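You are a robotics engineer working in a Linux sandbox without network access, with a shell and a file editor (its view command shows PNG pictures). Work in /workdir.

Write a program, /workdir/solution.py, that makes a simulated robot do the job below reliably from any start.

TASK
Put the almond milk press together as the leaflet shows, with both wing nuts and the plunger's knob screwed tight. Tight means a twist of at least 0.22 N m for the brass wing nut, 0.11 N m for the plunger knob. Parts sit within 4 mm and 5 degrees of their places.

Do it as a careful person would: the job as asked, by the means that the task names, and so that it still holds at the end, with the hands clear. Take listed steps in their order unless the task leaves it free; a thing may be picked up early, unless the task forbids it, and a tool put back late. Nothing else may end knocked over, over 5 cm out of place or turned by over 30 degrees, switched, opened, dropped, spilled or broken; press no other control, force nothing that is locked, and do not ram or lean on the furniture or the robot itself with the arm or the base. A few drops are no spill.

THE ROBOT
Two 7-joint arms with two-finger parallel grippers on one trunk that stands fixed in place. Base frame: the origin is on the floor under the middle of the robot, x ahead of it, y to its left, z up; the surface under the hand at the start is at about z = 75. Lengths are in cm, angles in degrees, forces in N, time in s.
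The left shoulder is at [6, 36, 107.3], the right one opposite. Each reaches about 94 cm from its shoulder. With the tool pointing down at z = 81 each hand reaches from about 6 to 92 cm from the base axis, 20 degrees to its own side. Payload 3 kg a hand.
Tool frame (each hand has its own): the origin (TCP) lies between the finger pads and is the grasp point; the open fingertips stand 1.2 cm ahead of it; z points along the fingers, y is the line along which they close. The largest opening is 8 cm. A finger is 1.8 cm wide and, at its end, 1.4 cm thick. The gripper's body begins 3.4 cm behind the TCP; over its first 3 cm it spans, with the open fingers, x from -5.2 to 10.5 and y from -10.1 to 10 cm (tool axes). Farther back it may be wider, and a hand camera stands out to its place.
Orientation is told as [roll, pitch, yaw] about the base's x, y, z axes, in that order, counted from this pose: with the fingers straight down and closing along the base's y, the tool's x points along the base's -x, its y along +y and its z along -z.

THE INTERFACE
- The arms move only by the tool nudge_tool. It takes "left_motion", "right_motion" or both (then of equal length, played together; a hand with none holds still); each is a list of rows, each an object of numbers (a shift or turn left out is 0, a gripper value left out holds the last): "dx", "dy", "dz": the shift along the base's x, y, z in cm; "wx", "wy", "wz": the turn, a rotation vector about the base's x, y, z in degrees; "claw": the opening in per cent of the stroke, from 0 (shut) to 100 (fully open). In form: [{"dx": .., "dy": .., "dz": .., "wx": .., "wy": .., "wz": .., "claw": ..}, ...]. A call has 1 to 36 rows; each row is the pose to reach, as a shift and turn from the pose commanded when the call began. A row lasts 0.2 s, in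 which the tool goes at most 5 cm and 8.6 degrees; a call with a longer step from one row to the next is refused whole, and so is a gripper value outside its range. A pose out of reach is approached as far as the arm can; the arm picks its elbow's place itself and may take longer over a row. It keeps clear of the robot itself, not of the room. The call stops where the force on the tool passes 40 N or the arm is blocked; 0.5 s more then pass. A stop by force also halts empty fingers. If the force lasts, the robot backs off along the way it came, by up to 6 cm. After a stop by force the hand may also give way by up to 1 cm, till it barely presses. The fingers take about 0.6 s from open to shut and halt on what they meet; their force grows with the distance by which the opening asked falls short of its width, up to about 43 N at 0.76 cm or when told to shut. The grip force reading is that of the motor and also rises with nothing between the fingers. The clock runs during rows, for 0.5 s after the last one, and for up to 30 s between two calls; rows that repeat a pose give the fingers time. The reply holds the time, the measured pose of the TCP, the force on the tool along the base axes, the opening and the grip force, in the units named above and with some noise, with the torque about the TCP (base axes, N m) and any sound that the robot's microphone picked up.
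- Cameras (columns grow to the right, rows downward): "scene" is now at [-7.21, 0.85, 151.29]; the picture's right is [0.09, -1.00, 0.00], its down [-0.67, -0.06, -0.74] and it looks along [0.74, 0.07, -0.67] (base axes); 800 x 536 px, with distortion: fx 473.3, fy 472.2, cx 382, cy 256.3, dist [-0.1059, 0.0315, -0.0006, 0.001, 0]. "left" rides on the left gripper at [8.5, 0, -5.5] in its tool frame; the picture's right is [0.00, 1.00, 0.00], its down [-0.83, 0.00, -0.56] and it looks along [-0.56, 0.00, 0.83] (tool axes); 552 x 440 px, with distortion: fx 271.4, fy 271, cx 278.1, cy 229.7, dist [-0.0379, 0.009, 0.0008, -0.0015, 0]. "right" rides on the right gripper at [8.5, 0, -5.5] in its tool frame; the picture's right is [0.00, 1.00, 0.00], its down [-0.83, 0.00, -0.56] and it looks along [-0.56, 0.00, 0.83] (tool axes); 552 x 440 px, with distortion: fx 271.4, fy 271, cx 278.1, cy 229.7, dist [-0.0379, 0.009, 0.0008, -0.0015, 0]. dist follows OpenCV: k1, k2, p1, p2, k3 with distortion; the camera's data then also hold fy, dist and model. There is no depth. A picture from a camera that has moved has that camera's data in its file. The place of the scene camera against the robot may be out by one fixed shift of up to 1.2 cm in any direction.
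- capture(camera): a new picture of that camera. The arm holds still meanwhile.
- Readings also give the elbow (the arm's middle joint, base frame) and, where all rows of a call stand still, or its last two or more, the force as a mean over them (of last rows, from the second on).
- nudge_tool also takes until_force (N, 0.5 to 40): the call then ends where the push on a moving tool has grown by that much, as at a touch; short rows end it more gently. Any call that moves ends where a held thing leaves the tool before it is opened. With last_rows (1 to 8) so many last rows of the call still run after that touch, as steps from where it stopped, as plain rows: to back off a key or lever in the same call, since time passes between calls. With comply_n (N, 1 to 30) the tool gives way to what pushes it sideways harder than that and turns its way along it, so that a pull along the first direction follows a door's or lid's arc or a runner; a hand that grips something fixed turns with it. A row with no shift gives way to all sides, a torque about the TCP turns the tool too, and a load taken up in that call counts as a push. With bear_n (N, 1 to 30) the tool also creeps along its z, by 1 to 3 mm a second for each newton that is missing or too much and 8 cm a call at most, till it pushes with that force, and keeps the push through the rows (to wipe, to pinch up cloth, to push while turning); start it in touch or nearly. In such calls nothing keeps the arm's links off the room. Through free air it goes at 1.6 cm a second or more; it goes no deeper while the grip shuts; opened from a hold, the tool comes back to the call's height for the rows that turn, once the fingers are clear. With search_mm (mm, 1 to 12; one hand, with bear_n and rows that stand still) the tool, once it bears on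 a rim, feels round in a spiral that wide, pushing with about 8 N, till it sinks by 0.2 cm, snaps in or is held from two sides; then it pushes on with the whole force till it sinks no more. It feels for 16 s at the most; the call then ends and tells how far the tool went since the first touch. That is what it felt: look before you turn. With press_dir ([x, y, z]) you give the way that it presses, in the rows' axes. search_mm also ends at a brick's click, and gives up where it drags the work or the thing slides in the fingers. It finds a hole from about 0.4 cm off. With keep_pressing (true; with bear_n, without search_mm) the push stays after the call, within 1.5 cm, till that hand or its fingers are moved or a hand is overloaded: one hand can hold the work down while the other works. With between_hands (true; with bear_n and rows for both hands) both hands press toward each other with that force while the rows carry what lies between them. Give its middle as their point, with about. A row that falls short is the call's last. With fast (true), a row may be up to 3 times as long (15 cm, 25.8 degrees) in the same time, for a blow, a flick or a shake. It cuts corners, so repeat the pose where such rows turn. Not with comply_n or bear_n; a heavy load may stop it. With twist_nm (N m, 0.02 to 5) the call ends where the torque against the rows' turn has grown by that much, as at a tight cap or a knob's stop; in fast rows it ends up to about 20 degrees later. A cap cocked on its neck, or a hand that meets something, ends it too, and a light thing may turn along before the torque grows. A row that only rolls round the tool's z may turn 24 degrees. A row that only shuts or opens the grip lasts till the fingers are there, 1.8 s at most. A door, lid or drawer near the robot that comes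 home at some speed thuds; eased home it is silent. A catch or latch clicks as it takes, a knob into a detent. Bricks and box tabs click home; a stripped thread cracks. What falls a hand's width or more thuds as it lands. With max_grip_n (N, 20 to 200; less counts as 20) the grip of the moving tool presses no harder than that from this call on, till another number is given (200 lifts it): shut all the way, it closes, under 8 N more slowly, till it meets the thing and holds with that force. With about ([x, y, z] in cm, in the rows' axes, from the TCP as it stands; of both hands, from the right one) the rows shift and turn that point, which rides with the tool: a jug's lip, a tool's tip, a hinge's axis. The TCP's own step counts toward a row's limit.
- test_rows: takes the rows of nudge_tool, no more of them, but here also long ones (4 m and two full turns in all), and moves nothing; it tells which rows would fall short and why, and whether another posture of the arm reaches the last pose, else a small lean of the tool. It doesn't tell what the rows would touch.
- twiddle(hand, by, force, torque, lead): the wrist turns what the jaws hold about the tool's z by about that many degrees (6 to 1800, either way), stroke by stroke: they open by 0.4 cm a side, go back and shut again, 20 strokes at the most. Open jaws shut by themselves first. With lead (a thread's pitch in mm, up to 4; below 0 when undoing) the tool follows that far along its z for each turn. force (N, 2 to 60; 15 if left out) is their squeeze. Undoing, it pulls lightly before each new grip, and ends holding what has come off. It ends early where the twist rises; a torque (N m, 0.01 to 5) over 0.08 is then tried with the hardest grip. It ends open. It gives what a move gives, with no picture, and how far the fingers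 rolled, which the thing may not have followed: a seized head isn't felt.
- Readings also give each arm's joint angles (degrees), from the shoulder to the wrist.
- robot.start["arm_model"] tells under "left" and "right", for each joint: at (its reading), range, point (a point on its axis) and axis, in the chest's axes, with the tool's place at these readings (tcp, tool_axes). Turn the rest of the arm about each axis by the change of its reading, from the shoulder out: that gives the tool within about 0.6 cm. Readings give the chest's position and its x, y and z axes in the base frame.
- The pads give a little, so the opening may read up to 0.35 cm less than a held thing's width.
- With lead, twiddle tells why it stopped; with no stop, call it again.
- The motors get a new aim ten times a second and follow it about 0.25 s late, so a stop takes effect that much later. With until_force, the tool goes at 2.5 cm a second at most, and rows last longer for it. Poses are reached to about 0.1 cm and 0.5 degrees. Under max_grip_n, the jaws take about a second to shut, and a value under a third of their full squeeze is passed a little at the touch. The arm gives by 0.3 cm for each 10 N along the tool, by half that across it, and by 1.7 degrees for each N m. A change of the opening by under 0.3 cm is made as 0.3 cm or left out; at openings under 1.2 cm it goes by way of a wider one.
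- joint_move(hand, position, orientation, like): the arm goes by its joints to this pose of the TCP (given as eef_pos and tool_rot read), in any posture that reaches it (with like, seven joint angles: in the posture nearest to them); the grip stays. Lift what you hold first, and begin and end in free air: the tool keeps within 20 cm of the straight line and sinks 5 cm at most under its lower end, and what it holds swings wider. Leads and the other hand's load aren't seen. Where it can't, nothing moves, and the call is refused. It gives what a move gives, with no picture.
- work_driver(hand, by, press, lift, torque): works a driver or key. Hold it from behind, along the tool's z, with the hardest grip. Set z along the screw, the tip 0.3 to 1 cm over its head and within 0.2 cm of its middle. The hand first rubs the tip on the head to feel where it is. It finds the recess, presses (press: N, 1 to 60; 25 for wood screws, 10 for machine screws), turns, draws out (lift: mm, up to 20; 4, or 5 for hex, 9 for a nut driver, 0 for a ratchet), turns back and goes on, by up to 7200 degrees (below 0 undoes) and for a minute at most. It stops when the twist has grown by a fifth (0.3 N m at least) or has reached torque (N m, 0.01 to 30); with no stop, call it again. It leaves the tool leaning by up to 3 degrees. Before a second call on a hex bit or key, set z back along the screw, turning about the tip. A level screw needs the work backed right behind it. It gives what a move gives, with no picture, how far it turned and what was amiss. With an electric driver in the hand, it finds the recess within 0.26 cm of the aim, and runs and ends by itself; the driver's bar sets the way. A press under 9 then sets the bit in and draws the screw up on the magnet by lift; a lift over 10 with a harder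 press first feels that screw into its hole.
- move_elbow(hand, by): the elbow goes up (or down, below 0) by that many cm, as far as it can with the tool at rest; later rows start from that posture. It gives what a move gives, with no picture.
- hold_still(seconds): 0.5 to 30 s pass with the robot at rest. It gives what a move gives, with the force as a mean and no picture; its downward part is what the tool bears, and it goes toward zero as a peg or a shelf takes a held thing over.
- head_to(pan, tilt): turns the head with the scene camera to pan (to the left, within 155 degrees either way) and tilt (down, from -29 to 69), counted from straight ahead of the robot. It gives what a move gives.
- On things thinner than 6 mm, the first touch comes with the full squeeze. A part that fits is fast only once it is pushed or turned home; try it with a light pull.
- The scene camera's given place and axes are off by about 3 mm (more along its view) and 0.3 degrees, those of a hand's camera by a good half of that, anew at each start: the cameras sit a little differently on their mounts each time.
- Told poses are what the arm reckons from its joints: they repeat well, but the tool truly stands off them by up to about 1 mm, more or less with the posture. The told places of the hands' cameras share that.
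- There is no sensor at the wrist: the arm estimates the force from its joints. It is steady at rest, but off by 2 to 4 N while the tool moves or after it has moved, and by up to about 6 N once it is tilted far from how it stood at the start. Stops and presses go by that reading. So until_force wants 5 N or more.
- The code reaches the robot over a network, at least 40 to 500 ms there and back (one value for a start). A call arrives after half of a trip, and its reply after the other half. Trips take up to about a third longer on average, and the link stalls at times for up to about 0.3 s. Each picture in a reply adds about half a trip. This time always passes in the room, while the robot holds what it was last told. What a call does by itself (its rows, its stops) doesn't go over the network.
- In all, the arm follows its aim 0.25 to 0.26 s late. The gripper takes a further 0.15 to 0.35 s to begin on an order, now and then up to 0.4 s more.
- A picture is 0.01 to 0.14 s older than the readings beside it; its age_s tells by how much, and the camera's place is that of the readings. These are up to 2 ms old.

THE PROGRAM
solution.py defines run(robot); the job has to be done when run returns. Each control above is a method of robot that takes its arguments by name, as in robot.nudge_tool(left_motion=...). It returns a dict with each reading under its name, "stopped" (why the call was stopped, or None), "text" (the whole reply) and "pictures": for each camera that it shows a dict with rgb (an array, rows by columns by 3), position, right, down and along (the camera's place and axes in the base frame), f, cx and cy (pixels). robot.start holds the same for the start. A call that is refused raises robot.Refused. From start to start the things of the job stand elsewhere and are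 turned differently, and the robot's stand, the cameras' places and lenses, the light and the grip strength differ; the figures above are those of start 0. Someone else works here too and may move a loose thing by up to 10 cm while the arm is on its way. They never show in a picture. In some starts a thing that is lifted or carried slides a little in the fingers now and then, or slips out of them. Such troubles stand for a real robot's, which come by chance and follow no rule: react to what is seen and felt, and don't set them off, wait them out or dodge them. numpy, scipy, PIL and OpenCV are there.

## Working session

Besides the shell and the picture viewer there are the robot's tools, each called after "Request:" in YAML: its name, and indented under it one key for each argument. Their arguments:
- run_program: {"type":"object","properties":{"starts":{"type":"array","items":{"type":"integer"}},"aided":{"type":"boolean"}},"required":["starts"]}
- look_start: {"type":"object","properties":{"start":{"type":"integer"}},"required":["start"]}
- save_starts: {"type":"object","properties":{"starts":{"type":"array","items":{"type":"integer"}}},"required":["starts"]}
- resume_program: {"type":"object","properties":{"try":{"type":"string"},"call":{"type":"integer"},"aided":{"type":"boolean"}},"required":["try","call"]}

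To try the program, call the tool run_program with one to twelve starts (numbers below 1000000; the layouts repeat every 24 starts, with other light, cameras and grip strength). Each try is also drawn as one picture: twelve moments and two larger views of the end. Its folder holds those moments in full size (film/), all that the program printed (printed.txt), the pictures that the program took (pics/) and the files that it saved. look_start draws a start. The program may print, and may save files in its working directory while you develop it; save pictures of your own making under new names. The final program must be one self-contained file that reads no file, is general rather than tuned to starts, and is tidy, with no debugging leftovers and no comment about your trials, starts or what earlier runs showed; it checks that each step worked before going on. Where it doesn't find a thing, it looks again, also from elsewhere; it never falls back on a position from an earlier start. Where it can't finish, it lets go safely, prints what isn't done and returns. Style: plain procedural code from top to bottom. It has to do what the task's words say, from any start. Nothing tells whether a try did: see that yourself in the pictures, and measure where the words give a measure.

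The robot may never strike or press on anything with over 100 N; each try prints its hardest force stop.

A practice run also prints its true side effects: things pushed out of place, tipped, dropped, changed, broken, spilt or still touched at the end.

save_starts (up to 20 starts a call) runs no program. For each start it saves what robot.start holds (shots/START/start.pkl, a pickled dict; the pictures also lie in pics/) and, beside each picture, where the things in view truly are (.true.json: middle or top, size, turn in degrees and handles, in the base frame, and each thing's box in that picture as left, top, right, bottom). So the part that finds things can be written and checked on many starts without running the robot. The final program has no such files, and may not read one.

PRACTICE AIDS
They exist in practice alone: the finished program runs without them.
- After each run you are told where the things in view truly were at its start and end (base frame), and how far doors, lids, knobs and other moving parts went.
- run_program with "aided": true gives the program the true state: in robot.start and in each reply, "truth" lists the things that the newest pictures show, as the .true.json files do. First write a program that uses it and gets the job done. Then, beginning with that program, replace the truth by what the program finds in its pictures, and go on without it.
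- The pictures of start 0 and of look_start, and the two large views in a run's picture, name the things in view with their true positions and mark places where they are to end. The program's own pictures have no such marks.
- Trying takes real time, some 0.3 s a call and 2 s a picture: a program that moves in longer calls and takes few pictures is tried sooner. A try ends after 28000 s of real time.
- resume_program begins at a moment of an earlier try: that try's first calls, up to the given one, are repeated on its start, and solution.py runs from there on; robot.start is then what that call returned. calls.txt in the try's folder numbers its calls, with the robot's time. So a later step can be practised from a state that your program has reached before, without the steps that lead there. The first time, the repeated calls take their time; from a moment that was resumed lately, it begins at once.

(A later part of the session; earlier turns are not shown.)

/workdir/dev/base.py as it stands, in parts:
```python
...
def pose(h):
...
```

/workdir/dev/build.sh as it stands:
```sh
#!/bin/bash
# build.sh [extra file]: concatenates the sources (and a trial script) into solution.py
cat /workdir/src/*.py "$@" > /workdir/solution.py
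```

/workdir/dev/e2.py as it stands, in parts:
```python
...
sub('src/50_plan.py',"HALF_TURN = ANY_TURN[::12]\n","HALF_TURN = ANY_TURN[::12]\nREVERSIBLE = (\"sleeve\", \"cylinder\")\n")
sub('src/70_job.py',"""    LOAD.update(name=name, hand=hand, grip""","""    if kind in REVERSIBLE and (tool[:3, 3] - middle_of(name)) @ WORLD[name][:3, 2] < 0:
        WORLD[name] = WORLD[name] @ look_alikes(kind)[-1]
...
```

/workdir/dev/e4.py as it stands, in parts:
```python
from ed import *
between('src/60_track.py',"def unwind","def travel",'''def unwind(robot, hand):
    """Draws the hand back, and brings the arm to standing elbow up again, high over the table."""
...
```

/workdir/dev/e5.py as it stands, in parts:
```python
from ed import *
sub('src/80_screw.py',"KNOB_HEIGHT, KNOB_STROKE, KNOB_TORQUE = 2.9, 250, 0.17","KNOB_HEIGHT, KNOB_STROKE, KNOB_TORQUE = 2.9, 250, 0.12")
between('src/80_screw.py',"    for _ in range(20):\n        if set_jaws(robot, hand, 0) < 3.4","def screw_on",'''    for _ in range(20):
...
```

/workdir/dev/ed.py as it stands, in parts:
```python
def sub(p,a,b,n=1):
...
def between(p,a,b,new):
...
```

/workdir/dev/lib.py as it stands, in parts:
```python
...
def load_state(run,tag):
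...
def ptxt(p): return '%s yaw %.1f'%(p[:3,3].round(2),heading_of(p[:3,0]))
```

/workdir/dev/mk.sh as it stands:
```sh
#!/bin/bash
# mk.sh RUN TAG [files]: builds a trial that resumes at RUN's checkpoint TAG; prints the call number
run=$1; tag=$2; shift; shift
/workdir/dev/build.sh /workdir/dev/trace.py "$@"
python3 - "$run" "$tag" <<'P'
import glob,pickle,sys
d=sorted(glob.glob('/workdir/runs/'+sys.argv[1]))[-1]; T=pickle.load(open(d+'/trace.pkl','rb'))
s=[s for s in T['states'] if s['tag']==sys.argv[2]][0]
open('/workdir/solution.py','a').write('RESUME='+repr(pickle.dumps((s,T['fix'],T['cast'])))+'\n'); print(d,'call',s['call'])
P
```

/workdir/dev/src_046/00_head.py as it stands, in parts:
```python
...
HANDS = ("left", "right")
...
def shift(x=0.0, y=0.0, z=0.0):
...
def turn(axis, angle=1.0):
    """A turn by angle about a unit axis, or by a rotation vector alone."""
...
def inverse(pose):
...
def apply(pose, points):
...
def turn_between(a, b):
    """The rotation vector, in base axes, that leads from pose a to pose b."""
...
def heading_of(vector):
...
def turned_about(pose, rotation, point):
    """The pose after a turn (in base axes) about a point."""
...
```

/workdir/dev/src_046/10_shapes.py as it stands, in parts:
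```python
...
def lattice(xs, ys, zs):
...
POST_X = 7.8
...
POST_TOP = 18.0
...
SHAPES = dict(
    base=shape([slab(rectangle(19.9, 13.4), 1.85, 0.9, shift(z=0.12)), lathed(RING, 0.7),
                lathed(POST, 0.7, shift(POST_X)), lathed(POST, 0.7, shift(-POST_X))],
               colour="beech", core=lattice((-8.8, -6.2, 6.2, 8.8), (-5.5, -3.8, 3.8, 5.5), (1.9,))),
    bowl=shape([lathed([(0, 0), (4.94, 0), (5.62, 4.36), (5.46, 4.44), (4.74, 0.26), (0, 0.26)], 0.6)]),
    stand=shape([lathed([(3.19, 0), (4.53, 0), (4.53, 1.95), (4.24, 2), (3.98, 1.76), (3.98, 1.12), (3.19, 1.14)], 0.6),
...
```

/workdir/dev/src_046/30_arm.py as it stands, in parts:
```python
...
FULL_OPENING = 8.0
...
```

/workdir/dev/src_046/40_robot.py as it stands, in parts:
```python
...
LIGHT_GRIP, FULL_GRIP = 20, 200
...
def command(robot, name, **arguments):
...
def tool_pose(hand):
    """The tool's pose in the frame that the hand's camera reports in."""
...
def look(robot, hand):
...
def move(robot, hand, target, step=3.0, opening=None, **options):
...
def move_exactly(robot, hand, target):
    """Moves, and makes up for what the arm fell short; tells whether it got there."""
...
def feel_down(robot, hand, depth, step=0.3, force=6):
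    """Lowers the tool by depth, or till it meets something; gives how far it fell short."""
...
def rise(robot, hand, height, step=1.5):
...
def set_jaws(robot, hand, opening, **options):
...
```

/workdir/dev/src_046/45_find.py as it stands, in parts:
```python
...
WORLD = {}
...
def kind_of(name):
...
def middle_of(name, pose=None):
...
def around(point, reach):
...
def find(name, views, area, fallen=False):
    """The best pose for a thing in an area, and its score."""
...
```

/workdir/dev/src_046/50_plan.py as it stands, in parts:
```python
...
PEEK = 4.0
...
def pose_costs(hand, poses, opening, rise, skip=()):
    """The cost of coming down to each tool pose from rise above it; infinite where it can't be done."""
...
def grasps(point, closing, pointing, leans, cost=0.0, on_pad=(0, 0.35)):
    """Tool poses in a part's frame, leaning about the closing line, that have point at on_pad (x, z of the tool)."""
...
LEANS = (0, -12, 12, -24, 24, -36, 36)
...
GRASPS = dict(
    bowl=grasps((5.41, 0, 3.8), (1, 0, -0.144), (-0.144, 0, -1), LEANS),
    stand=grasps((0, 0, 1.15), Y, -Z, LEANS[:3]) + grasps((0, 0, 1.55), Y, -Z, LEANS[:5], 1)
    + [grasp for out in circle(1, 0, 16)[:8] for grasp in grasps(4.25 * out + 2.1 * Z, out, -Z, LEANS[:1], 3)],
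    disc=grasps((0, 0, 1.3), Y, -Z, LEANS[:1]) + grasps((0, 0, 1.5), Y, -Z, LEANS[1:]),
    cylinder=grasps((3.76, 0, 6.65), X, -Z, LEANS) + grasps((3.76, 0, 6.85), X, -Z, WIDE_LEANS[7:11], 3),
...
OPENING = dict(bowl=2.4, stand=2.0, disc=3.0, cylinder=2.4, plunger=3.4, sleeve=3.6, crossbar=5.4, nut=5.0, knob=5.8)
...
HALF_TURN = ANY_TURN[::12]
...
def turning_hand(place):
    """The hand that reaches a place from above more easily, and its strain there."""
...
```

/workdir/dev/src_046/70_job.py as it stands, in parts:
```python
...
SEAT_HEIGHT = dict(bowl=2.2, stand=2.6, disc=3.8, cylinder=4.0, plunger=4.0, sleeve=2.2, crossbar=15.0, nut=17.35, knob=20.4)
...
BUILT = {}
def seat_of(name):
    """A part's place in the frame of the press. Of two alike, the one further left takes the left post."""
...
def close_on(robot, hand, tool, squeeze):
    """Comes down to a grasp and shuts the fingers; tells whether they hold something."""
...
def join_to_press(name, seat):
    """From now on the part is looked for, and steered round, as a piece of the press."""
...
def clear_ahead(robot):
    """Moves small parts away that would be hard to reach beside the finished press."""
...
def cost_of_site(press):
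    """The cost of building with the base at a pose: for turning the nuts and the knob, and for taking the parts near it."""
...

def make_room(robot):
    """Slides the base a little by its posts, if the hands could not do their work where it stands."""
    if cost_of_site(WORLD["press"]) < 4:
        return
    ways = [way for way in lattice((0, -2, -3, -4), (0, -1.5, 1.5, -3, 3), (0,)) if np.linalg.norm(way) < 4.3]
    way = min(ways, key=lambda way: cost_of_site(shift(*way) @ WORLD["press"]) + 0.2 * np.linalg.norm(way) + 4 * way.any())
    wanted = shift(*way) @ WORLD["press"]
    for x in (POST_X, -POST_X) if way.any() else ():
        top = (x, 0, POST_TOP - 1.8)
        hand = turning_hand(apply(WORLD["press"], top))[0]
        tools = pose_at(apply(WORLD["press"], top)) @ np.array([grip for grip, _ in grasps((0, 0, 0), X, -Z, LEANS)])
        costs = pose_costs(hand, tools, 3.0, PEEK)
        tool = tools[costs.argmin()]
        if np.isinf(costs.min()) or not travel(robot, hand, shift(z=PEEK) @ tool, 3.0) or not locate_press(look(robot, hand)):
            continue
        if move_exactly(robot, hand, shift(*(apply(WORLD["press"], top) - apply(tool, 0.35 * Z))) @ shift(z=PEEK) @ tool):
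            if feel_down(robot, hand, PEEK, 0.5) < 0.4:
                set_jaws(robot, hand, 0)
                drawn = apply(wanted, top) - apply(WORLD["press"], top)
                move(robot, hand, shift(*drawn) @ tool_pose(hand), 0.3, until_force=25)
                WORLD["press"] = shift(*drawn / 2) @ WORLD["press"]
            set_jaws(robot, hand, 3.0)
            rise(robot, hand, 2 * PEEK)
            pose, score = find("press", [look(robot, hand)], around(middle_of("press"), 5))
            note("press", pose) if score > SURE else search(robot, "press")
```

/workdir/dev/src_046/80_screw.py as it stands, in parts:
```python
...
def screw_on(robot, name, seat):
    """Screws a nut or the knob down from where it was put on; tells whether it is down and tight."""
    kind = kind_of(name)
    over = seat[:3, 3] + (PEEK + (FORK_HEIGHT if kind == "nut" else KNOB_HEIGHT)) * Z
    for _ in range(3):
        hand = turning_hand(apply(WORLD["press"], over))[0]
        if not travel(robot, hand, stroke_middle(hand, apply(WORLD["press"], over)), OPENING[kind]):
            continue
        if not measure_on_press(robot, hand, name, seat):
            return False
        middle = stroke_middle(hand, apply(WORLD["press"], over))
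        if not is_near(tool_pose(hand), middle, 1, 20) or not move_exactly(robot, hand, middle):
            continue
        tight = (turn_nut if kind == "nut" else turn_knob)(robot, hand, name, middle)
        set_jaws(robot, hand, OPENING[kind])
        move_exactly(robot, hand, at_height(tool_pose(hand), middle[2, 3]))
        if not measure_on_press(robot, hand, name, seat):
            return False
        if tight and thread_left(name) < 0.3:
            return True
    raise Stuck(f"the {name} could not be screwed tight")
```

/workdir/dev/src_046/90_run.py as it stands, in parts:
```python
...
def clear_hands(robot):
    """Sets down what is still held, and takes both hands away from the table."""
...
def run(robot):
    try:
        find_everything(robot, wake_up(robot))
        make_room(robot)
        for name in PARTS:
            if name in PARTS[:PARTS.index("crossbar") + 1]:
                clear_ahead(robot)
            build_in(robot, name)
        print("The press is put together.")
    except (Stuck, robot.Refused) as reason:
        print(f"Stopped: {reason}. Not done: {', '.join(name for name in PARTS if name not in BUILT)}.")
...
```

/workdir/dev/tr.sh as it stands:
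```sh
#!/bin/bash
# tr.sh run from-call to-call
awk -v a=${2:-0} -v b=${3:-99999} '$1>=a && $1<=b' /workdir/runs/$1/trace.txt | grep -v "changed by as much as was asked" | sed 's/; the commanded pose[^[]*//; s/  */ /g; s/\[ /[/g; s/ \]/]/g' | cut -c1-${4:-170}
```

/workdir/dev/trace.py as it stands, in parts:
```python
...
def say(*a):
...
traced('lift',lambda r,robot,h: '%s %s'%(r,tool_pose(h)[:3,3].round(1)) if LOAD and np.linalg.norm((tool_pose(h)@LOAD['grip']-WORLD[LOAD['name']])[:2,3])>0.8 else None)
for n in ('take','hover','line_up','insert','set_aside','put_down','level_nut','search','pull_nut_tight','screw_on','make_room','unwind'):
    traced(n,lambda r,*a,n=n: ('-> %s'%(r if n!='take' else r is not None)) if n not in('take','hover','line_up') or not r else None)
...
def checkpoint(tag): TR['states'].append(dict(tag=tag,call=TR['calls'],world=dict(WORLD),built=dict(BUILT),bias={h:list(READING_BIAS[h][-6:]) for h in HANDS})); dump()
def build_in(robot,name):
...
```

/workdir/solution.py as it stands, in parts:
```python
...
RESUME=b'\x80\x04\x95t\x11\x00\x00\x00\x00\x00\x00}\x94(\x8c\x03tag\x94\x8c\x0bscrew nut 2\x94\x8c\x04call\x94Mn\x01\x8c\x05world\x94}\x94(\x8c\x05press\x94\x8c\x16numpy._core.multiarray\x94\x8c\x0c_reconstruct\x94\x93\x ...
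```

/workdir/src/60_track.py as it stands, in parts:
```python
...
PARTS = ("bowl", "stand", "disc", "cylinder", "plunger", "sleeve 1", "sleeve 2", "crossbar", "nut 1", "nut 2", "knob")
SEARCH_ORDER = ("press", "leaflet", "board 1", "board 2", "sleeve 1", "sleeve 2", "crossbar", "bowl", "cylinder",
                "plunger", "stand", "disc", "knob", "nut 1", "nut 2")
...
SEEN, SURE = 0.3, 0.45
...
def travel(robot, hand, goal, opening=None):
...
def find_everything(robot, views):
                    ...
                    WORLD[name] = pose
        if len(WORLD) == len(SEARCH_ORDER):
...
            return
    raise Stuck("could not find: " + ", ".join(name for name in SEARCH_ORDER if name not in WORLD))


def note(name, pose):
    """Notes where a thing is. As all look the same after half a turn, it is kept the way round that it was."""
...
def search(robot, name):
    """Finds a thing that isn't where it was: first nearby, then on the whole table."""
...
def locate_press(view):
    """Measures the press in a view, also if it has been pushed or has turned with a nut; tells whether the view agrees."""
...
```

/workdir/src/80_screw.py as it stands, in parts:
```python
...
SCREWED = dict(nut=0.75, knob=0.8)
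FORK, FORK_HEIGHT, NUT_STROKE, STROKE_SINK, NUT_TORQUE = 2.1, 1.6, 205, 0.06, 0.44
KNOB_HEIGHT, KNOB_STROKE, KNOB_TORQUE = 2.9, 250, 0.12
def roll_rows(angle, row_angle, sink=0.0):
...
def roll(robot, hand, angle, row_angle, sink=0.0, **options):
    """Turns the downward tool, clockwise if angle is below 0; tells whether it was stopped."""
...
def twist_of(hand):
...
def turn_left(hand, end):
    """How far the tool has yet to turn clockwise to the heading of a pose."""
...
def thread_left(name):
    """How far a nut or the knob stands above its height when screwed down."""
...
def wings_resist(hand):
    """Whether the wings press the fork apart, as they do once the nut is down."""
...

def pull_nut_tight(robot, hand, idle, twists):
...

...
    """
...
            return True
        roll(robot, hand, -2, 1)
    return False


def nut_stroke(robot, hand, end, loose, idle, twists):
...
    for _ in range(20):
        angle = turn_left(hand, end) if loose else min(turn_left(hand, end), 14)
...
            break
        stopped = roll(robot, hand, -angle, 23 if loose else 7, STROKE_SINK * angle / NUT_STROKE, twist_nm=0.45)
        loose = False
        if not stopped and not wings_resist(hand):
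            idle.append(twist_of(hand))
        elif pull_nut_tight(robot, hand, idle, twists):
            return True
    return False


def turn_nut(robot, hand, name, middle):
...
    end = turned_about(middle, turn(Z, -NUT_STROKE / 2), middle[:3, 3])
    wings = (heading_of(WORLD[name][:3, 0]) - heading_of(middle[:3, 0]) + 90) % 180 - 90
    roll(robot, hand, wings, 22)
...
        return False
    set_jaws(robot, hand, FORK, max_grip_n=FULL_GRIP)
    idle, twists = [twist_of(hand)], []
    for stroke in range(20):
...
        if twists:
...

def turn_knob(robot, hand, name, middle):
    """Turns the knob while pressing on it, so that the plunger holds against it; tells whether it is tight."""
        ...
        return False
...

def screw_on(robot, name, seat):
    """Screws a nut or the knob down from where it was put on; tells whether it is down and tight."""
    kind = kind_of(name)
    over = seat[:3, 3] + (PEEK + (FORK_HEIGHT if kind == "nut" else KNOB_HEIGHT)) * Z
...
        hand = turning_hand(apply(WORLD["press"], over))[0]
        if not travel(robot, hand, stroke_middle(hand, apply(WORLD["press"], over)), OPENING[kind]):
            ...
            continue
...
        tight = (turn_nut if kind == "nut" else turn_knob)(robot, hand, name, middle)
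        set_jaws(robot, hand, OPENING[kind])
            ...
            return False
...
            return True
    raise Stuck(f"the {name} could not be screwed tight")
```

```bash
cd /workdir/dev; rm -rf src_046; cp -r ../src src_046; cat > e1.py <<'E'
from ed import *
between('src/80_screw.py','def pull_nut_tight(','def turn_knob(','''def pull_nut_tight(robot, hand, idle, twists):
    """Turns on a little in small steps, as single torque readings are rough; tells whether the torque was reached.

    The readings are added to twists while the wings resist, and else to idle.
    """
    for _ in range(11):
        (twists if wings_resist(hand) else idle).append(twist_of(hand))
        if len(twists) > 2 and np.mean(sorted(twists)[-3:]) - np.mean(idle[-8:]) > NUT_TORQUE:
            return True
        roll(robot, hand, -2, 1)
    return False


def nut_stroke(robot, hand, end, loose, idle, twists):
    """Turns the fork to the heading of a pose or till the wings have resisted; tells whether the nut came tight."""
    for _ in range(20):
        angle = turn_left(hand, end) if loose else min(turn_left(hand, end), 14)
        if angle < 5 or twists:
            break
        stopped = roll(robot, hand, -angle, 23 if loose else 7, STROKE_SINK * angle / NUT_STROKE, twist_nm=0.45)
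        loose = False
        if not stopped and not wings_resist(hand):
            idle.append(twist_of(hand))
        elif pull_nut_tight(robot, hand, idle, twists):
            return True
    return False


def turn_nut(robot, hand, name, middle):
    """Turns a nut with the nearly shut fingers as a fork round its wings, till it resists; tells whether it is tight."""
    end = turned_about(middle, turn(Z, -NUT_STROKE / 2), middle[:3, 3])
    wings = (heading_of(WORLD[name][:3, 0]) - heading_of(middle[:3, 0]) + 90) % 180 - 90
    roll(robot, hand, wings, 22)
    above, left = turned_about(middle, turn(Z, wings), middle[:3, 3]), np.clip(thread_left(name), 0.2, SCREWED["nut"])
    if not move_exactly(robot, hand, above) or feel_down(robot, hand, PEEK + SCREWED["nut"] - left, 0.5) > 0.3:
        return False
    set_jaws(robot, hand, FORK, max_grip_n=FULL_GRIP)
    idle, twists = [twist_of(hand)], []
    for stroke in range(20):
        tight = nut_stroke(robot, hand, end, (stroke + 0.5) * STROKE_SINK < left - 0.2, idle, twists)
        if twists:
            break
        rows = roll_rows(NUT_STROKE - turn_left(hand, end), 23)
        command(robot, "nudge_tool", **{hand + "_motion": [{"claw": 62}, *rows, dict(rows[-1], claw=100 * FORK / FULL_OPENING)]})
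    roll(robot, hand, 25, 8)
    return tight


''')
sub('src/80_screw.py','''    for _ in range(3):
        hand = turning_hand(''','''    for _ in range(7 if kind == "nut" else 3):
        hand = turning_hand(''')
sub('src/80_screw.py','''        tight = (turn_nut if''','''        before = WORLD["press"]
        tight = (turn_nut if''')
sub('src/80_screw.py','''        if tight and thread_left(name) < 0.3:
''','''        # It takes more than the twist asked of a nut to turn the whole press on the table.
        dragged = kind == "nut" and turn_between(before, WORLD["press"])[2] < -4
        if (tight or dragged) and thread_left(name) < 0.3:
''')
sub('src/60_track.py','''        if len(WORLD) == len(SEARCH_ORDER):
            return
''','''        if len(WORLD) == len(SEARCH_ORDER):
            # The left nut goes on first: should the base turn with it, the other post comes nearer.
            WORLD["nut 2"], WORLD["nut 1"] = sorted((WORLD["nut 1"], WORLD["nut 2"]), key=lambda pose: pose[1, 3])
            return
''')
E
python3 e1.py; cat > one.py <<'E'
def trial(robot):
    s=pickle.loads(RESUME)[0]; name=s['tag'][6:]
    say('screw_on',screw_on(robot,name,seat_of(name) if False else shift(np.copysign(POST_X,(inverse(WORLD['press'])@WORLD[name])[0,3]),0,SEAT_HEIGHT['nut'])))
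E
cd ..; for r in 035_start54 042_start114 042_start115 044_start146; do echo $r $(grep -n "=====\|pull_nut_tight" runs/$r/trace.txt | grep -A30 "nut 1" | awk '{printf "%s %s %s %s; ", $2,$4,$5,$6}'); done; dev/mk.sh 044_start146 "screw nut 2" dev/one.py
```

```text
035_start54 225 ===== nut 1; 379 pull_nut_tight -> False; 388 pull_nut_tight -> False; 395 pull_nut_tight -> True; 404 ===== nut 2; 521 pull_nut_tight -> True; 527 ===== knob ;
042_start114 255 ===== nut 1; 369 pull_nut_tight -> False; 409 pull_nut_tight -> False; 435 pull_nut_tight -> True; 441 ===== nut 2; 584 pull_nut_tight -> True; 589 ===== knob ;
042_start115 214 ===== nut 1; 364 pull_nut_tight -> True; 370 ===== nut 2; 548 pull_nut_tight -> True; 555 ===== knob ;
044_start146 205 ===== nut 1; 334 pull_nut_tight -> True; 340 ===== nut 2; 464 pull_nut_tight -> False; 479 pull_nut_tight -> True; 485 ===== knob ;
/workdir/runs/044_start146 call 366
```

```bash
cd /workdir; for r in 035_start48 042_start120; do grep -h "press" runs/$r/trace.txt | sed 's/  */ /g' | head -7 | cut -c1-110; echo; done; for r in runs/0[34]*_start*; do python3 - $r <<'P'
import sys,re,os
f=sys.argv[1]+'/trace.txt'
if os.path.exists(f):
    p=None; part=''
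    for l in open(f):
        m=re.search(r'===== (.*)',l)
        if m: part=m.group(1)
        m=re.search(r'locate_press True.*press@\[ *([\d.]+) +(-?[\d.]+)',l)
        if m:
            q=(float(m.group(1)),float(m.group(2)))
            if p and abs(q[0]-p[0])+abs(q[1]-p[1])>2 and not part.startswith('nut'): print(sys.argv[1],part,p,q)
            p=q
P
done
```

```text
 12 9.7 find press s0.75 [75.1 4.8 84.1] t0
 51 114.1 find press s0.77 [74.5 4.5 84.1] t0
 51 114.1 notice_changes ['press']
 53 117.6 locate_press True s0.77 press@[74.5 4.5 84.1] t0 e[-0.01 -0.12 0.06] T0 yaw 86.0
 56 122.0 locate_press True s0.71 press@[74.5 4.5 84.1] t0 e[-0.01 -0.12 0.06] T0 yaw 86.0
 61 127.4 locate_press True s0.71 press@[74.5 4.5 84.1] t0 e[-0.02 -0.11 0.06] T0 yaw 86.0
 72 144.9 locate_press True s0.63 press@[74.5 4.5 84.1] t0 e[-0.04 -0.12 0.06] T0 yaw 86.0

 12 11.1 find press s0.74 [75. 4.9 84.1] t0
 84 209.3 find press s0.80 [74.5 4.5 84.1] t0
 84 209.3 notice_changes ['press']
 86 213.1 locate_press True s0.77 press@[74.4 4.5 84.1] t0 e[-0.05 -0.14 0.06] T0 yaw 86.1
 89 218.3 locate_press True s0.68 press@[74.4 4.5 84.1] t0 e[-0.05 -0.14 0.06] T0 yaw 86.1
 96 226.9 locate_press True s0.64 press@[74.4 4.4 84.1] t0 e[-0.1 -0.16 0.06] T0 yaw 86.1
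 111 250.8 locate_press True s0.61 press@[74.4 4.4 84.1] t0 e[-0.09 -0.18 0.06] T0 yaw 86.0

runs/032_start42  (78.6, 1.6) (76.1, 1.6)
runs/034_start42  (78.6, 1.6) (76.1, 1.6)
runs/042_start114  (78.6, 1.5) (76.0, 1.7)
runs/042_start114 bowl (76.0, 1.7) (74.4, 1.2)
runs/044_start144  (75.0, 5.2) (73.8, 6.1)
```

Request:
resume_program:
  try: "044_start146"
  call: 366
  aided: true

```text
start 146: the program ran to its end; ended at 766 s after 101 calls; force stops 0; side effects: none; picture: runs/047_start146/film.png
truly, at the start (base frame, cm): press base middle [69.2, 0.7, 84.0], turned -90.0 degrees; milk bowl middle [75.6, 22.7, 78.2], turned -90.0 degrees; white sieve stand middle [61.0, 22.3, 77.0], turned 0.0 degrees; sieve disc middle [58.3, -16.3, 76.8], turned -88.0 degrees; perforated cylinder middle [76.9, -16.2, 79.7], turned -73.0 degrees; plunger middle [87.3, -33.8, 83.8], turned 12.0 degrees; walnut crossbar middle [68.8, 40.5, 76.8], turned 0.0 degrees; black spacer sleeve middle [71.8, 33.0, 82.4], turned -90.0 degrees; black spacer sleeve middle [68.3, -30.0, 82.4], turned -90.0 degrees; plunger knob middle [52.1, -30.4, 76.8], turned -94.0 degrees; brass wing nut middle [76.8, 33.6, 76.8], turned -54.0 degrees; brass wing nut middle [60.4, -48.0, 75.8], turned 100.0 degrees; drying board middle [68.8, 29.5, 76.5], turned -90.0 degrees; drying board middle [68.8, -29.5, 76.5], turned -90.0 degrees
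truly, at the end (base frame, cm): press base middle [69.3, 0.8, 84.0], turned -90.0 degrees; milk bowl middle [69.2, 0.8, 79.4], turned -104.0 degrees; white sieve stand middle [69.2, 0.8, 78.6], turned -45.0 degrees; perforated cylinder middle [69.3, 0.8, 82.7], turned -3.0 degrees; plunger middle [69.3, 0.8, 87.4], turned -22.0 degrees; walnut crossbar middle [69.3, 0.8, 90.8], turned -91.0 degrees; black spacer sleeve middle [69.4, 8.6, 83.6], turned 144.0 degrees; black spacer sleeve middle [69.2, -7.0, 83.6], turned -67.0 degrees; plunger knob middle [52.1, -30.4, 76.8], turned -94.0 degrees; brass wing nut middle [69.3, 8.6, 92.6], turned -41.0 degrees; brass wing nut middle [69.2, -7.0, 92.6], turned 168.0 degrees; drying board middle [68.8, 29.5, 76.5], turned -90.0 degrees; press leaflet middle [100.6, 0.4, 88.3], turned -89.0 degrees; lid middle [98.5, 27.5, 84.9], turned -75.0 degrees; carob jar middle [98.5, 27.5, 80.1], turned -75.0 degrees; drying board middle [68.8, -29.5, 76.5], turned -90.0 degrees
```

```bash
cd /workdir; dev/tr.sh 047_start146 440 999 150; dev/mk.sh 035_start54 "screw nut 1" dev/one.py
```

```text
 444 738.5 roll -9 Mz 0.13 g 0.6 w 2.13 Fz 0.2 z 93.41
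 452 750.3 roll -14 Mz 0.32 g 6.9 w 1.85 Fz 0.7 z 93.46
 453 751.2 roll -2 Mz 0.14 g 0.1 w 2.13 Fz -0.1 z 93.39
 454 752.2 roll -2 Mz 0.16 g 0.1 w 2.13 Fz 0.0 z 93.44
 455 753.6 roll -2 Mz 0.46 g 9.9 w 1.93 Fz -0.3 z 93.44
 456 754.6 roll -2 Mz 0.14 g 0.0 w 2.20 Fz 0.6 z 93.48
 457 756.1 roll -2 Mz 0.37 g 9.8 w 1.99 Fz 0.0 z 93.48
 458 757.1 roll -2 Mz 0.51 g 10.3 w 1.99 Fz -0.7 z 93.48
 459 758.0 roll -2 Mz 0.55 g 9.7 w 1.99 Fz -0.4 z 93.48
 460 759.0 roll -2 Mz 0.59 g 10.4 w 1.99 Fz -1.4 z 93.48
 461 760.0 roll -2 Mz 0.68 g 11.1 w 1.99 Fz 1.5 z 93.48
 461 760.0 pull_nut_tight -> True
 467 765.9 locate_press True s0.64 press@[69.2 1. 84.1] t0 e[-0.14 0.19 0.06] T0 yaw 89.4
 467 765.9 measure_on_press True s0.40 nut 2@[69.2 8.8 92.6] t1 e[-0.07 0.17 0.01] T0 z 91.57
 467 765.9 screw_on -> True
 467 765.9 screw_on True
/workdir/runs/035_start54 call 274
```

```bash
cd /workdir; cat > dev/one.py <<'E'
def trial(robot):
    globals()['NUT_TORQUE']=9
    s=pickle.loads(RESUME)[0]; name=s['tag'][6:]
    say('screw_on',screw_on(robot,name,shift(np.copysign(POST_X,(inverse(WORLD['press'])@WORLD[name])[0,3]),0,SEAT_HEIGHT['nut'])))
E
dev/mk.sh 044_start146 "screw nut 2" dev/one.py
```

```text
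/workdir/runs/044_start146 call 366
```

Request:
resume_program:
  try: "044_start146"
  call: 366
  aided: true

```text
start 146: the program ran to its end; ended at 803 s after 135 calls; force stops 0; side effects: none; picture: runs/048_start146/film.png
truly, at the start (base frame, cm): press base middle [69.2, 0.7, 84.0], turned -90.0 degrees; milk bowl middle [75.6, 22.7, 78.2], turned -90.0 degrees; white sieve stand middle [61.0, 22.3, 77.0], turned 0.0 degrees; sieve disc middle [58.3, -16.3, 76.8], turned -88.0 degrees; perforated cylinder middle [76.9, -16.2, 79.7], turned -73.0 degrees; plunger middle [87.3, -33.8, 83.8], turned 12.0 degrees; walnut crossbar middle [68.8, 40.5, 76.8], turned 0.0 degrees; black spacer sleeve middle [71.8, 33.0, 82.4], turned -90.0 degrees; black spacer sleeve middle [68.3, -30.0, 82.4], turned -90.0 degrees; plunger knob middle [52.1, -30.4, 76.8], turned -94.0 degrees; brass wing nut middle [76.8, 33.6, 76.8], turned -54.0 degrees; brass wing nut middle [60.4, -48.0, 75.8], turned 100.0 degrees; drying board middle [68.8, 29.5, 76.5], turned -90.0 degrees; drying board middle [68.8, -29.5, 76.5], turned -90.0 degrees
truly, at the end (base frame, cm): press base middle [66.4, 1.0, 84.0], turned -112.0 degrees; milk bowl middle [66.3, 1.0, 79.4], turned -126.0 degrees; white sieve stand middle [66.3, 1.0, 78.6], turned -67.0 degrees; perforated cylinder middle [66.3, 1.0, 82.7], turned -25.0 degrees; plunger middle [66.4, 1.0, 87.4], turned -44.0 degrees; walnut crossbar middle [66.4, 1.0, 90.8], turned -113.0 degrees; black spacer sleeve middle [69.4, 8.2, 83.6], turned 122.0 degrees; black spacer sleeve middle [63.4, -6.2, 83.6], turned -89.0 degrees; plunger knob middle [52.1, -30.4, 76.8], turned -94.0 degrees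; brass wing nut middle [69.3, 8.3, 92.6], turned -70.0 degrees; brass wing nut middle [63.4, -6.2, 92.6], turned 146.0 degrees; drying board middle [68.8, 29.5, 76.5], turned -90.0 degrees; press leaflet middle [100.6, 0.4, 88.3], turned -89.0 degrees; lid middle [98.5, 27.5, 84.9], turned -75.0 degrees; carob jar middle [98.5, 27.5, 80.1], turned -75.0 degrees; drying board middle [68.8, -29.5, 76.5], turned -90.0 degrees
```

```bash
cd /workdir; dev/tr.sh 048_start146 445 999 130 | sed 's/Fz.*z / z/'
```

```text
 452 749.6 roll -14 Mz 0.38 g 7.0 w 1.85  z93.37
 453 750.5 roll -2 Mz 0.09 g 0.0 w 2.13  z93.38
 454 751.5 roll -2 Mz 0.12 g 0.3 w 2.13  z93.39
 455 753.0 roll -2 Mz 0.36 g 9.3 w 1.89  z93.39
 456 753.9 roll -2 Mz 0.08 g 0.1 w 2.20  z93.40
 457 755.7 roll -2 Mz 0.30 g 11.6 w 1.99  z93.40
 458 756.6 roll -2 Mz 0.44 g 10.9 w 1.99  z93.40
 459 757.6 roll -2 Mz 0.55 g 11.6 w 1.99  z93.40
 460 758.5 roll -2 Mz 0.62 g 11.5 w 1.99  z93.40
 461 759.5 roll -2 Mz 0.67 g 12.2 w 1.99  z93.40
 462 760.5 roll -2 Mz 0.70 g 12.1 w 2.03  z93.40
 463 761.4 roll -2 Mz 0.71 g 12.3 w 2.03  z93.40
 463 761.4 pull_nut_tight -> False
 469 766.9 locate_press True s0.60 press@[69.1 1. 84.1] t0 e[-0.02 0.16 0.06] T0 yaw 88.8
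 469 766.9 measure_on_press True s0.66 nut 2@[69.2 8.7 92.6] t1 e[-0.08 0.15 0.] T0 z 91.57
 472 770.7 locate_press True s0.60 press@[69.1 1. 84.1] t0 e[-0.02 0.15 0.06] T0 yaw 88.9
 472 770.7 measure_on_press True s0.65 nut 2@[69.2 8.7 92.6] t1 e[-0.08 0.14 0.04] T0 z 91.61
 484 786.3 roll -14 Mz 0.47 g 14.7 w 2.06  z93.39
 485 787.2 roll -2 Mz 0.80 g 14.0 w 2.06  z93.39
 486 788.2 roll -2 Mz 0.69 g 14.8 w 2.06  z93.39
 487 789.2 roll -2 Mz 0.53 g 13.8 w 2.06  z93.41
 488 790.1 roll -2 Mz 0.42 g 11.8 w 1.99  z93.41
 489 791.1 roll -2 Mz 0.41 g 10.9 w 1.96  z93.42
 490 792.5 roll -2 Mz 0.02 g 0.4 w 2.20  z93.45
 491 793.5 roll -2 Mz 0.01 g 1.6 w 2.24  z93.44
 492 794.4 roll -2 Mz 0.10 g 0.9 w 2.24  z93.43
 493 796.0 roll -2 Mz 0.10 g 0.1 w 2.06  z93.46
 494 797.0 roll -2 Mz 0.10 g 0.0 w 2.06  z93.43
 495 798.0 roll -2 Mz 0.07 g 0.1 w 2.06  z93.44
 495 798.0 pull_nut_tight -> False
 501 803.4 find press s0.60 [66.3 1.2 85.4] t0
 501 803.4 notice_changes ['press']
 501 803.4 locate_press True s0.60 press@[66.3 1.2 84.1] t0 e[-0.09 0.21 0.06] T0 yaw 67.6
 501 803.4 measure_on_press True s0.67 nut 2@[69.3 8.4 92.6] t1 e[-0.02 0.13 0.03] T0 z 91.60
 501 803.4 screw_on -> True
 501 803.4 screw_on True
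```

```bash
cd /workdir/dev; cat > e1.py <<'E'
from ed import *
between('src/70_job.py','def make_room(',None,'''def slide_press(robot, grips, opening, wanted):
    """Takes the press by the best of some grips (in its frame), and draws that spot to where it is in a wanted pose."""
    costs = {hand: pose_costs(hand, WORLD["press"] @ grips, opening, PEEK) for hand in HANDS}
    hand = min(HANDS, key=lambda hand: costs[hand].min())
    grip = grips[costs[hand].argmin()]
    if np.isinf(costs[hand].min()) or not travel(robot, hand, shift(z=PEEK) @ WORLD["press"] @ grip, opening):
        return
    if not locate_press(look(robot, hand)):
        return
    if close_on(robot, hand, WORLD["press"] @ grip, FULL_GRIP):
        drawn = ((wanted - WORLD["press"]) @ grip)[:3, 3] * (1, 1, 0)
        move(robot, hand, shift(*drawn) @ tool_pose(hand), 0.3, until_force=25)
        WORLD["press"] = shift(*drawn / 2) @ WORLD["press"]
    set_jaws(robot, hand, opening)
    rise(robot, hand, 2 * PEEK)
    pose, score = find("press", [look(robot, hand)], around(middle_of("press"), 5))
    if score > SURE:
        note("press", pose)
    else:
        search(robot, "press")


def make_room(robot):
    """Slides the base a little by its posts, if the hands could not do their work where it stands."""
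    if cost_of_site(WORLD["press"]) < 4:
        return
    ways = [way for way in lattice((0, -2, -3, -4), (0, -1.5, 1.5, -3, 3), (0,)) if np.linalg.norm(way) < 4.3]
    way = min(ways, key=lambda way: cost_of_site(shift(*way) @ WORLD["press"]) + 0.2 * np.linalg.norm(way) + 4 * way.any())
    wanted = shift(*way) @ WORLD["press"]
    for x in (POST_X, -POST_X) if way.any() else ():
        slide_press(robot, np.array([grip for grip, _ in grasps((x, 0, POST_TOP - 1.8), Y, -Z, LEANS)]), 3.0, wanted)


def keep_in_reach(robot, name):
    """Draws the press nearer by its crossbar, if it has swung so far with a nut that a part could not be screwed on."""
    grips = np.array([BUILT["crossbar"] @ half @ grip for half in HALF_TURN for grip, cost in GRASPS["crossbar"] if not cost])
    for _ in range(2):
        if turning_hand(apply(WORLD["press"], over_thread(name, seat_of(name))))[1] > 1:
            slide_press(robot, grips, OPENING["crossbar"], shift(-3) @ WORLD["press"])
''')
sub('src/80_screw.py','''def screw_on(robot, name, seat):
    """Screws a nut or the knob down from where it was put on; tells whether it is down and tight."""
    kind = kind_of(name)
    over = seat[:3, 3] + (PEEK + (FORK_HEIGHT if kind == "nut" else KNOB_HEIGHT)) * Z
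''','''def over_thread(name, seat):
    """Where the tool waits over a nut or the knob, in the frame of the press."""
    return seat[:3, 3] + (PEEK + (FORK_HEIGHT if kind_of(name) == "nut" else KNOB_HEIGHT)) * Z


def screw_on(robot, name, seat):
    """Screws a nut or the knob down from where it was put on; tells whether it is down and tight."""
    kind, over = kind_of(name), over_thread(name, seat)
''')
sub('src/90_run.py','''            if name in PARTS[:PARTS.index("crossbar") + 1]:
                clear_ahead(robot)
''','''            if kind_of(name) in SCREWED:
                keep_in_reach(robot, name)
            else:
                clear_ahead(robot)
''')
E
python3 e1.py; cat > t18.py <<'E'
from lib import *
for run in ('044_start130','044_start144','044_start142','044_start148','042_start114','044_start151'):
    T=load_state(run,'knob'); P=WORLD['press'].copy()
    print(run,ptxt(P),{n:apply(P,BUILT[n][:3,3])[1].round(1) for n in ('nut 1','nut 2')},[(s['tag'],s['call']) for s in T['states'] if 'screw nut' in s['tag']])
    grips = np.array([BUILT["crossbar"] @ half @ grip for half in HALF_TURN for grip, cost in GRASPS["crossbar"] if not cost])
    right=min((apply(P,(x,0,0)) for x in (POST_X,-POST_X)),key=lambda p:p[1]); out=[]
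    for a in (0,10,20,30):
        WORLD['press']=turned_about(P,turn(Z,-a),right)
        s=turning_hand(apply(WORLD["press"], over_thread('knob', seat_of('knob'))))[1]
        out.append('%d: %.2f grip %s'%(a,s,[float(pose_costs(h,WORLD['press']@grips,5.4,PEEK).min().round(1)) for h in HANDS]))
    print('   ',' | '.join(out))
for s in (0,18,21):
    WORLD.clear(); BUILT.clear(); WORLD.update(pickle.load(open('/tmp/world_%s.pkl'%s,'rb'))); SHAPES['press']=SHAPES['base']
    for x in (POST_X,-POST_X):
        g=np.array([grip for grip, _ in grasps((x, 0, POST_TOP - 1.8), Y, -Z, LEANS)]); c={h:pose_costs(h,WORLD['press']@g,3.0,PEEK) for h in HANDS}
        print(s,ptxt(WORLD['press']),[(h,float(c[h].min().round(1)),(WORLD['press']@g[c[h].argmin()])[:3,2].round(2)) for h in HANDS])
E
python3 t18.py
```

```text
044_start130 [75.91  4.46 75.  ] yaw 88.4 {'nut 1': np.float64(12.3), 'nut 2': np.float64(-3.3)} [('screw nut 1', 259), ('screw nut 2', 401)]
    0: 0.76 grip [0.9, 1.6] | 10: 0.96 grip [1.5, 1.5] | 20: 1.17 grip [2.6, 1.5] | 30: 1.39 grip [inf, 1.5]
044_start144 [72.93  6.23 75.  ] yaw 88.9 {'nut 1': np.float64(-1.6), 'nut 2': np.float64(14.0)} [('screw nut 1', 307), ('screw nut 2', 449)]
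    0: 0.21 grip [0.8, 1.1] | 10: 0.42 grip [0.9, 1.1] | 20: 0.63 grip [1.1, 1.1] | 30: 0.84 grip [1.4, 1.1]
044_start142 [70.25 -5.37 75.  ] yaw 84.2 {'nut 1': np.float64(-13.1), 'nut 2': np.float64(2.4)} [('screw nut 1', 266), ('screw nut 2', 401)]
    0: 0.00 grip [0.9, 0.8] | 10: 0.06 grip [1.2, 0.9] | 20: 0.21 grip [2.1, 0.9] | 30: 0.34 grip [inf, 0.9]
044_start148 [70.49 -0.04 75.  ] yaw 116.6 {'nut 1': np.float64(6.9), 'nut 2': np.float64(-7.0)} [('screw nut 1', 254), ('screw nut 2', 390)]
    0: 0.31 grip [1.0, 0.8] | 10: 0.45 grip [1.0, 0.9] | 20: 0.61 grip [1.0, 0.9] | 30: 0.80 grip [1.0, 0.9]
042_start114 [74.61  1.18 75.  ] yaw 91.0 {'nut 1': np.float64(-6.6), 'nut 2': np.float64(9.0)} [('screw nut 1', 297), ('screw nut 2', 494)]
    0: 0.79 grip [0.9, 1.0] | 10: 0.99 grip [1.3, 1.0] | 20: 1.20 grip [2.4, 1.0] | 30: 1.42 grip [inf, 1.0]
044_start151 [ 74.96 -15.36  75.  ] yaw 89.3 {'nut 1': np.float64(-7.6), 'nut 2': np.float64(-23.2)} [('screw nut 1', 258), ('screw nut 2', 413)]
    0: 0.02 grip [3.8, 0.6] | 10: 0.21 grip [inf, 0.8] | 20: 0.39 grip [inf, 0.9] | 30: 0.56 grip [inf, 0.9]
0 [75.07  4.92 75.  ] yaw 90.1 [('left', 0.1, array([ 0.,  0., -1.])), ('right', 2.7, array([-0.  ,  0.59, -0.81]))]
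0 [75.07  4.92 75.  ] yaw 90.1 [('left', 0.9, array([ 0.  , -0.41, -0.91])), ('right', 0.4, array([-0.  ,  0.21, -0.98]))]
18 [78.7   1.68 75.  ] yaw 89.8 [('left', 0.7, array([-0.  , -0.21, -0.98])), ('right', inf, array([ 0.,  0., -1.]))]
18 [78.7   1.68 75.  ] yaw 89.8 [('left', 2.6, array([-0.  , -0.59, -0.81])), ('right', 0.9, array([ 0.  ,  0.41, -0.91]))]
21 [74.81 -9.96 75.  ] yaw 89.0 [('left', 0.8, array([-0.01, -0.41, -0.91])), ('right', 0.4, array([ 0.  ,  0.21, -0.98]))]
21 [74.81 -9.96 75.  ] yaw 89.0 [('left', inf, array([ 0.,  0., -1.])), ('right', 0.1, array([ 0.,  0., -1.]))]
```

```bash
cd /workdir; sed -i "s/'screw_on','make_room','unwind')/'screw_on','make_room','unwind','slide_press')/" dev/trace.py; cat > dev/one.py <<'E'
def trial(robot):
    globals()['NUT_TORQUE']=9
    name='nut 2'; seat=seat_of(name)
    say('screw_on',screw_on(robot,name,seat)); join_to_press(name, shift(z=-SCREWED['nut']) @ seat)
    effort=lambda: turning_hand(apply(WORLD["press"], over_thread('knob', seat_of('knob'))))[1]
    say('strain',effort())
    if effort()<=1:
        _th=turning_hand; n=[0]
        def th(p):
            n[0]+=1; h,s=_th(p); return h,s+(n[0]==1)
        globals()['turning_hand']=th
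    checkpoint('reach'); keep_in_reach(robot,'knob'); say('strain',effort()); build_in(robot,'knob'); clear_hands(robot)
E
dev/mk.sh 044_start130 "screw nut 2" dev/one.py
```

```text
/workdir/runs/044_start130 call 401
```

Request:
resume_program:
  try: "044_start130"
  call: 401
  aided: true

```text
start 130: the program ran to its end; ended at 1156 s after 272 calls; force stops 0; side effects: none; picture: runs/049_start130/film.png
truly, at the start (base frame, cm): press base middle [75.6, 4.3, 84.0], turned -91.0 degrees; milk bowl middle [80.6, 27.7, 78.2], turned -90.0 degrees; white sieve stand middle [67.4, 22.9, 77.0], turned -26.0 degrees; sieve disc middle [60.2, 1.6, 75.8], turned -47.0 degrees; perforated cylinder middle [58.0, -14.4, 79.3], turned 39.0 degrees; plunger middle [83.5, -37.8, 84.4], turned -170.0 degrees; walnut crossbar middle [69.0, 52.4, 76.3], turned 16.0 degrees; black spacer sleeve middle [76.8, 38.0, 82.4], turned -90.0 degrees; black spacer sleeve middle [74.7, -25.4, 82.4], turned -84.0 degrees; plunger knob middle [64.7, -30.6, 77.8], turned -131.0 degrees; brass wing nut middle [58.3, 36.5, 75.8], turned -4.0 degrees; brass wing nut middle [72.3, -14.3, 76.8], turned -116.0 degrees; drying board middle [73.8, 34.5, 76.5], turned -90.0 degrees; drying board middle [75.1, -24.8, 76.5], turned -84.0 degrees
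truly, at the end (base frame, cm): press base middle [75.7, 4.0, 84.0], turned -109.0 degrees; milk bowl middle [75.7, 4.1, 79.4], turned -137.0 degrees; white sieve stand middle [75.8, 4.1, 78.6], turned -66.0 degrees; sieve disc middle [75.8, 4.2, 79.6], turned -148.0 degrees; perforated cylinder middle [75.8, 4.1, 82.7], turned 135.0 degrees; plunger middle [75.8, 4.0, 87.4], turned 1.0 degrees; walnut crossbar middle [75.7, 4.1, 90.8], turned -109.0 degrees; black spacer sleeve middle [78.2, 11.4, 83.6], turned -53.0 degrees; black spacer sleeve middle [73.1, -3.4, 83.6], turned -103.0 degrees; plunger knob middle [75.8, 4.0, 96.4], turned 108.0 degrees; brass wing nut middle [78.2, 11.4, 92.6], turned -41.0 degrees; brass wing nut middle [73.1, -3.4, 92.6], turned 127.0 degrees
```

```bash
cd /workdir; dev/tr.sh 049_start130 480 999 130 | grep -v "roll -4\|set_jaws\|roll -2[0-9][0-9]" | sed 's/Fz.*z / z/' | tail -48
```

```text
 516 877.1 measure_on_press True s0.70 nut 2@[75.6 -3.3 92.6] t1 e[0.12 0.06 0.03] T0 z 91.60
 519 883.3 locate_press True s0.60 press@[75.8 4.4 84.1] t0 e[0.12 0.02 0.06] T0 yaw 87.9
 519 883.3 measure_on_press True s0.67 nut 2@[75.5 -3.4 92.7] t0 e[0.05 0.03 0.06] T0 z 91.62
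 532 900.4 ! right {'twist_nm': 0.45} stopped in row 2 (right hand): the torque grew by the amount asked[] F [-0.7, 3.0, 0.0] z 93
 532 900.4 roll -14 STOP Mz 0.14 g 8.9 w 2.00  z93.37
 533 901.4 roll -2 Mz 0.43 g 9.5 w 2.02  z93.37
 534 902.4 roll -2 Mz 0.58 g 11.6 w 2.06  z93.37
 535 903.4 roll -2 Mz 0.54 g 12.1 w 2.09  z93.37
 536 904.3 roll -2 Mz 0.73 g 13.1 w 2.10  z93.37
 537 905.3 roll -2 Mz 0.36 g 13.2 w 2.10  z93.35
 538 906.3 roll -2 Mz 0.21 g 12.1 w 2.07  z93.40
 539 907.2 roll -2 Mz 0.13 g 11.1 w 2.04  z93.37
 540 908.2 roll -2 Mz 0.23 g 11.1 w 2.03  z93.38
 541 909.2 roll -2 Mz 0.36 g 10.2 w 2.03  z93.39
 542 910.2 roll -2 Mz 0.45 g 10.9 w 2.04  z93.39
 543 911.1 roll -2 Mz 0.36 g 12.3 w 2.06  z93.39
 543 911.1 pull_nut_tight -> False
 549 916.6 find press s0.69 [77.9 4.3 85.4] t0
 549 916.6 notice_changes ['press']
 549 916.6 locate_press True s0.69 press@[77.9 4.3 84.1] t0 e[0.22 0.1 0.06] T0 yaw 71.2
 549 916.6 measure_on_press True s0.70 nut 2@[75.4 -3.1 92.6] t0 e[0.11 0.11 0.03] T0 z 91.60
 549 916.6 screw_on -> True
 549 916.6 screw_on True
 549 916.6 strain 1.0552505302349788
 552 933.0 locate_press True s0.60 press@[77.9 4.3 84.1] t0 e[0.15 0.11 0.06] T0 yaw 71.4
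 561 947.5 find press s0.60 [75.7 4.1 85.4] t0
 561 947.5 slide_press -> None
 561 947.5 strain 0.7575859046200816
 561 947.5 ===== knob
 561 947.5 best_pick knob cost 1.3 right [64.6 -30.4 78.9] slant 18 span 51 swing -34 bend 33 roll -66 goals 1
 565 963.1 locate True s0.85 knob@[64.8 -30.5 77.8] t1 e[0.09 0.08 -0.05] T0
 565 963.1 best_pick knob cost 0.7 right [64.8 -30.4 78.9] slant 17 span 51 swing -33 bend 33 roll -67 goals 1
 572 973.1 measure_load True s0.90 w3.78 knob@[64.8 -30.5 81.8] t3 e[0.12 0.09 -0.1] T0 grip [-0.26 -0.01 1.1 0.25 0. -0.97]
 572 973.1 best_goal final True right [75.7 4. 98.3] slant 15 span 68 swing -6 bend 54 roll -157
 574 977.8 measure_load True s0.90 w3.78 knob@[75.7 4. 100.1] t1 e[0.15 0.13 -0.06] T2 grip [-0.24 -0.02 1.07 0.24 0.02 -0.97]
 574 977.8 locate_press True s0.58 press@[75.8 4.1 84.1] t0 e[0.24 0.14 0.06] T0 yaw 70.9
 574 977.8 measure_rod [0.11 -0.02 0.]
 577 981.7 measure_load True s0.79 w3.78 knob@[75.9 4.2 98.2] t1 e[0.14 0.13 0.01] T4 grip [-0.22 -0.02 1.07 0.25 0.04 -0.97]
 577 981.7 locate_press True s0.58 press@[75.8 4.2 84.1] t0 e[0.24 0.18 0.06] T0 yaw 70.9
 581 987.0 insert -> True
 584 990.2 locate_press True s0.58 press@[75.9 4.2 84.1] t0 e[0.26 0.16 0.06] T0 yaw 70.9
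 584 990.2 check_seated True s0.82 knob@[75.9 4.1 97.2] t0 e[0.2 0.1 -0.04] T0 off [-0.04 -0.07 -0.]
 590 1004.7 locate_press True s0.51 press@[75.8 4.2 84.1] t0 e[0.19 0.16 0.06] T0 yaw 71.3
 590 1004.7 measure_on_press True s0.70 knob@[75.8 4.1 97.1] t1 e[0.13 0.08 -0.14] T0 z 95.29
 659 1139.0 roll -92 Mz 0.01 g 41.6 w 3.79  z97.34
 671 1149.3 locate_press True s0.52 press@[75.8 4.1 84.1] t0 e[0.06 0.14 0.06] T0 yaw 71.4
 671 1149.3 measure_on_press True s0.61 knob@[75.8 4.1 96.3] t1 e[0.02 0.12 -0.06] T0 z 94.58
 671 1149.3 screw_on -> True
```

```bash
cd /workdir; dev/build.sh; python3 - <<'P'
import ast,re,collections,builtins
s=open('solution.py').read(); t=ast.parse(s)
print(len(s.splitlines()),max(len(l) for l in s.splitlines()))
names=collections.Counter(re.findall(r'[A-Za-z_]\w*',s))
defs=[n.name for n in t.body if isinstance(n,(ast.FunctionDef,ast.ClassDef))]+[x.id for n in t.body if isinstance(n,ast.Assign) for tg in n.targets for x in ast.walk(tg) if isinstance(x,ast.Name)]
print('unused',[d for d in defs if names[d]<2])
g={}; exec(s,g)
import dis,types
def globs(c):
    for i in dis.get_instructions(c):
        if i.opname=='LOAD_GLOBAL': yield i.argval
    for k in c.co_consts:
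        if isinstance(k,types.CodeType): yield from globs(k)
print('undefined',{n for n in globs(compile(s,'s','exec')) if n not in g and not hasattr(builtins,n)})
print([l.strip()[:50] for l in s.splitlines() if re.search(r'print\(|open\(|pickle|truth|TODO|start \d|trial|debug',l)])
P
cp solution.py dev/solution_050.py
```

```text
2075 132
unused []
undefined set()
['print("The press is put together.")', 'print(f"Stopped: {reason}. Not done: {\', \'.join(na']
```

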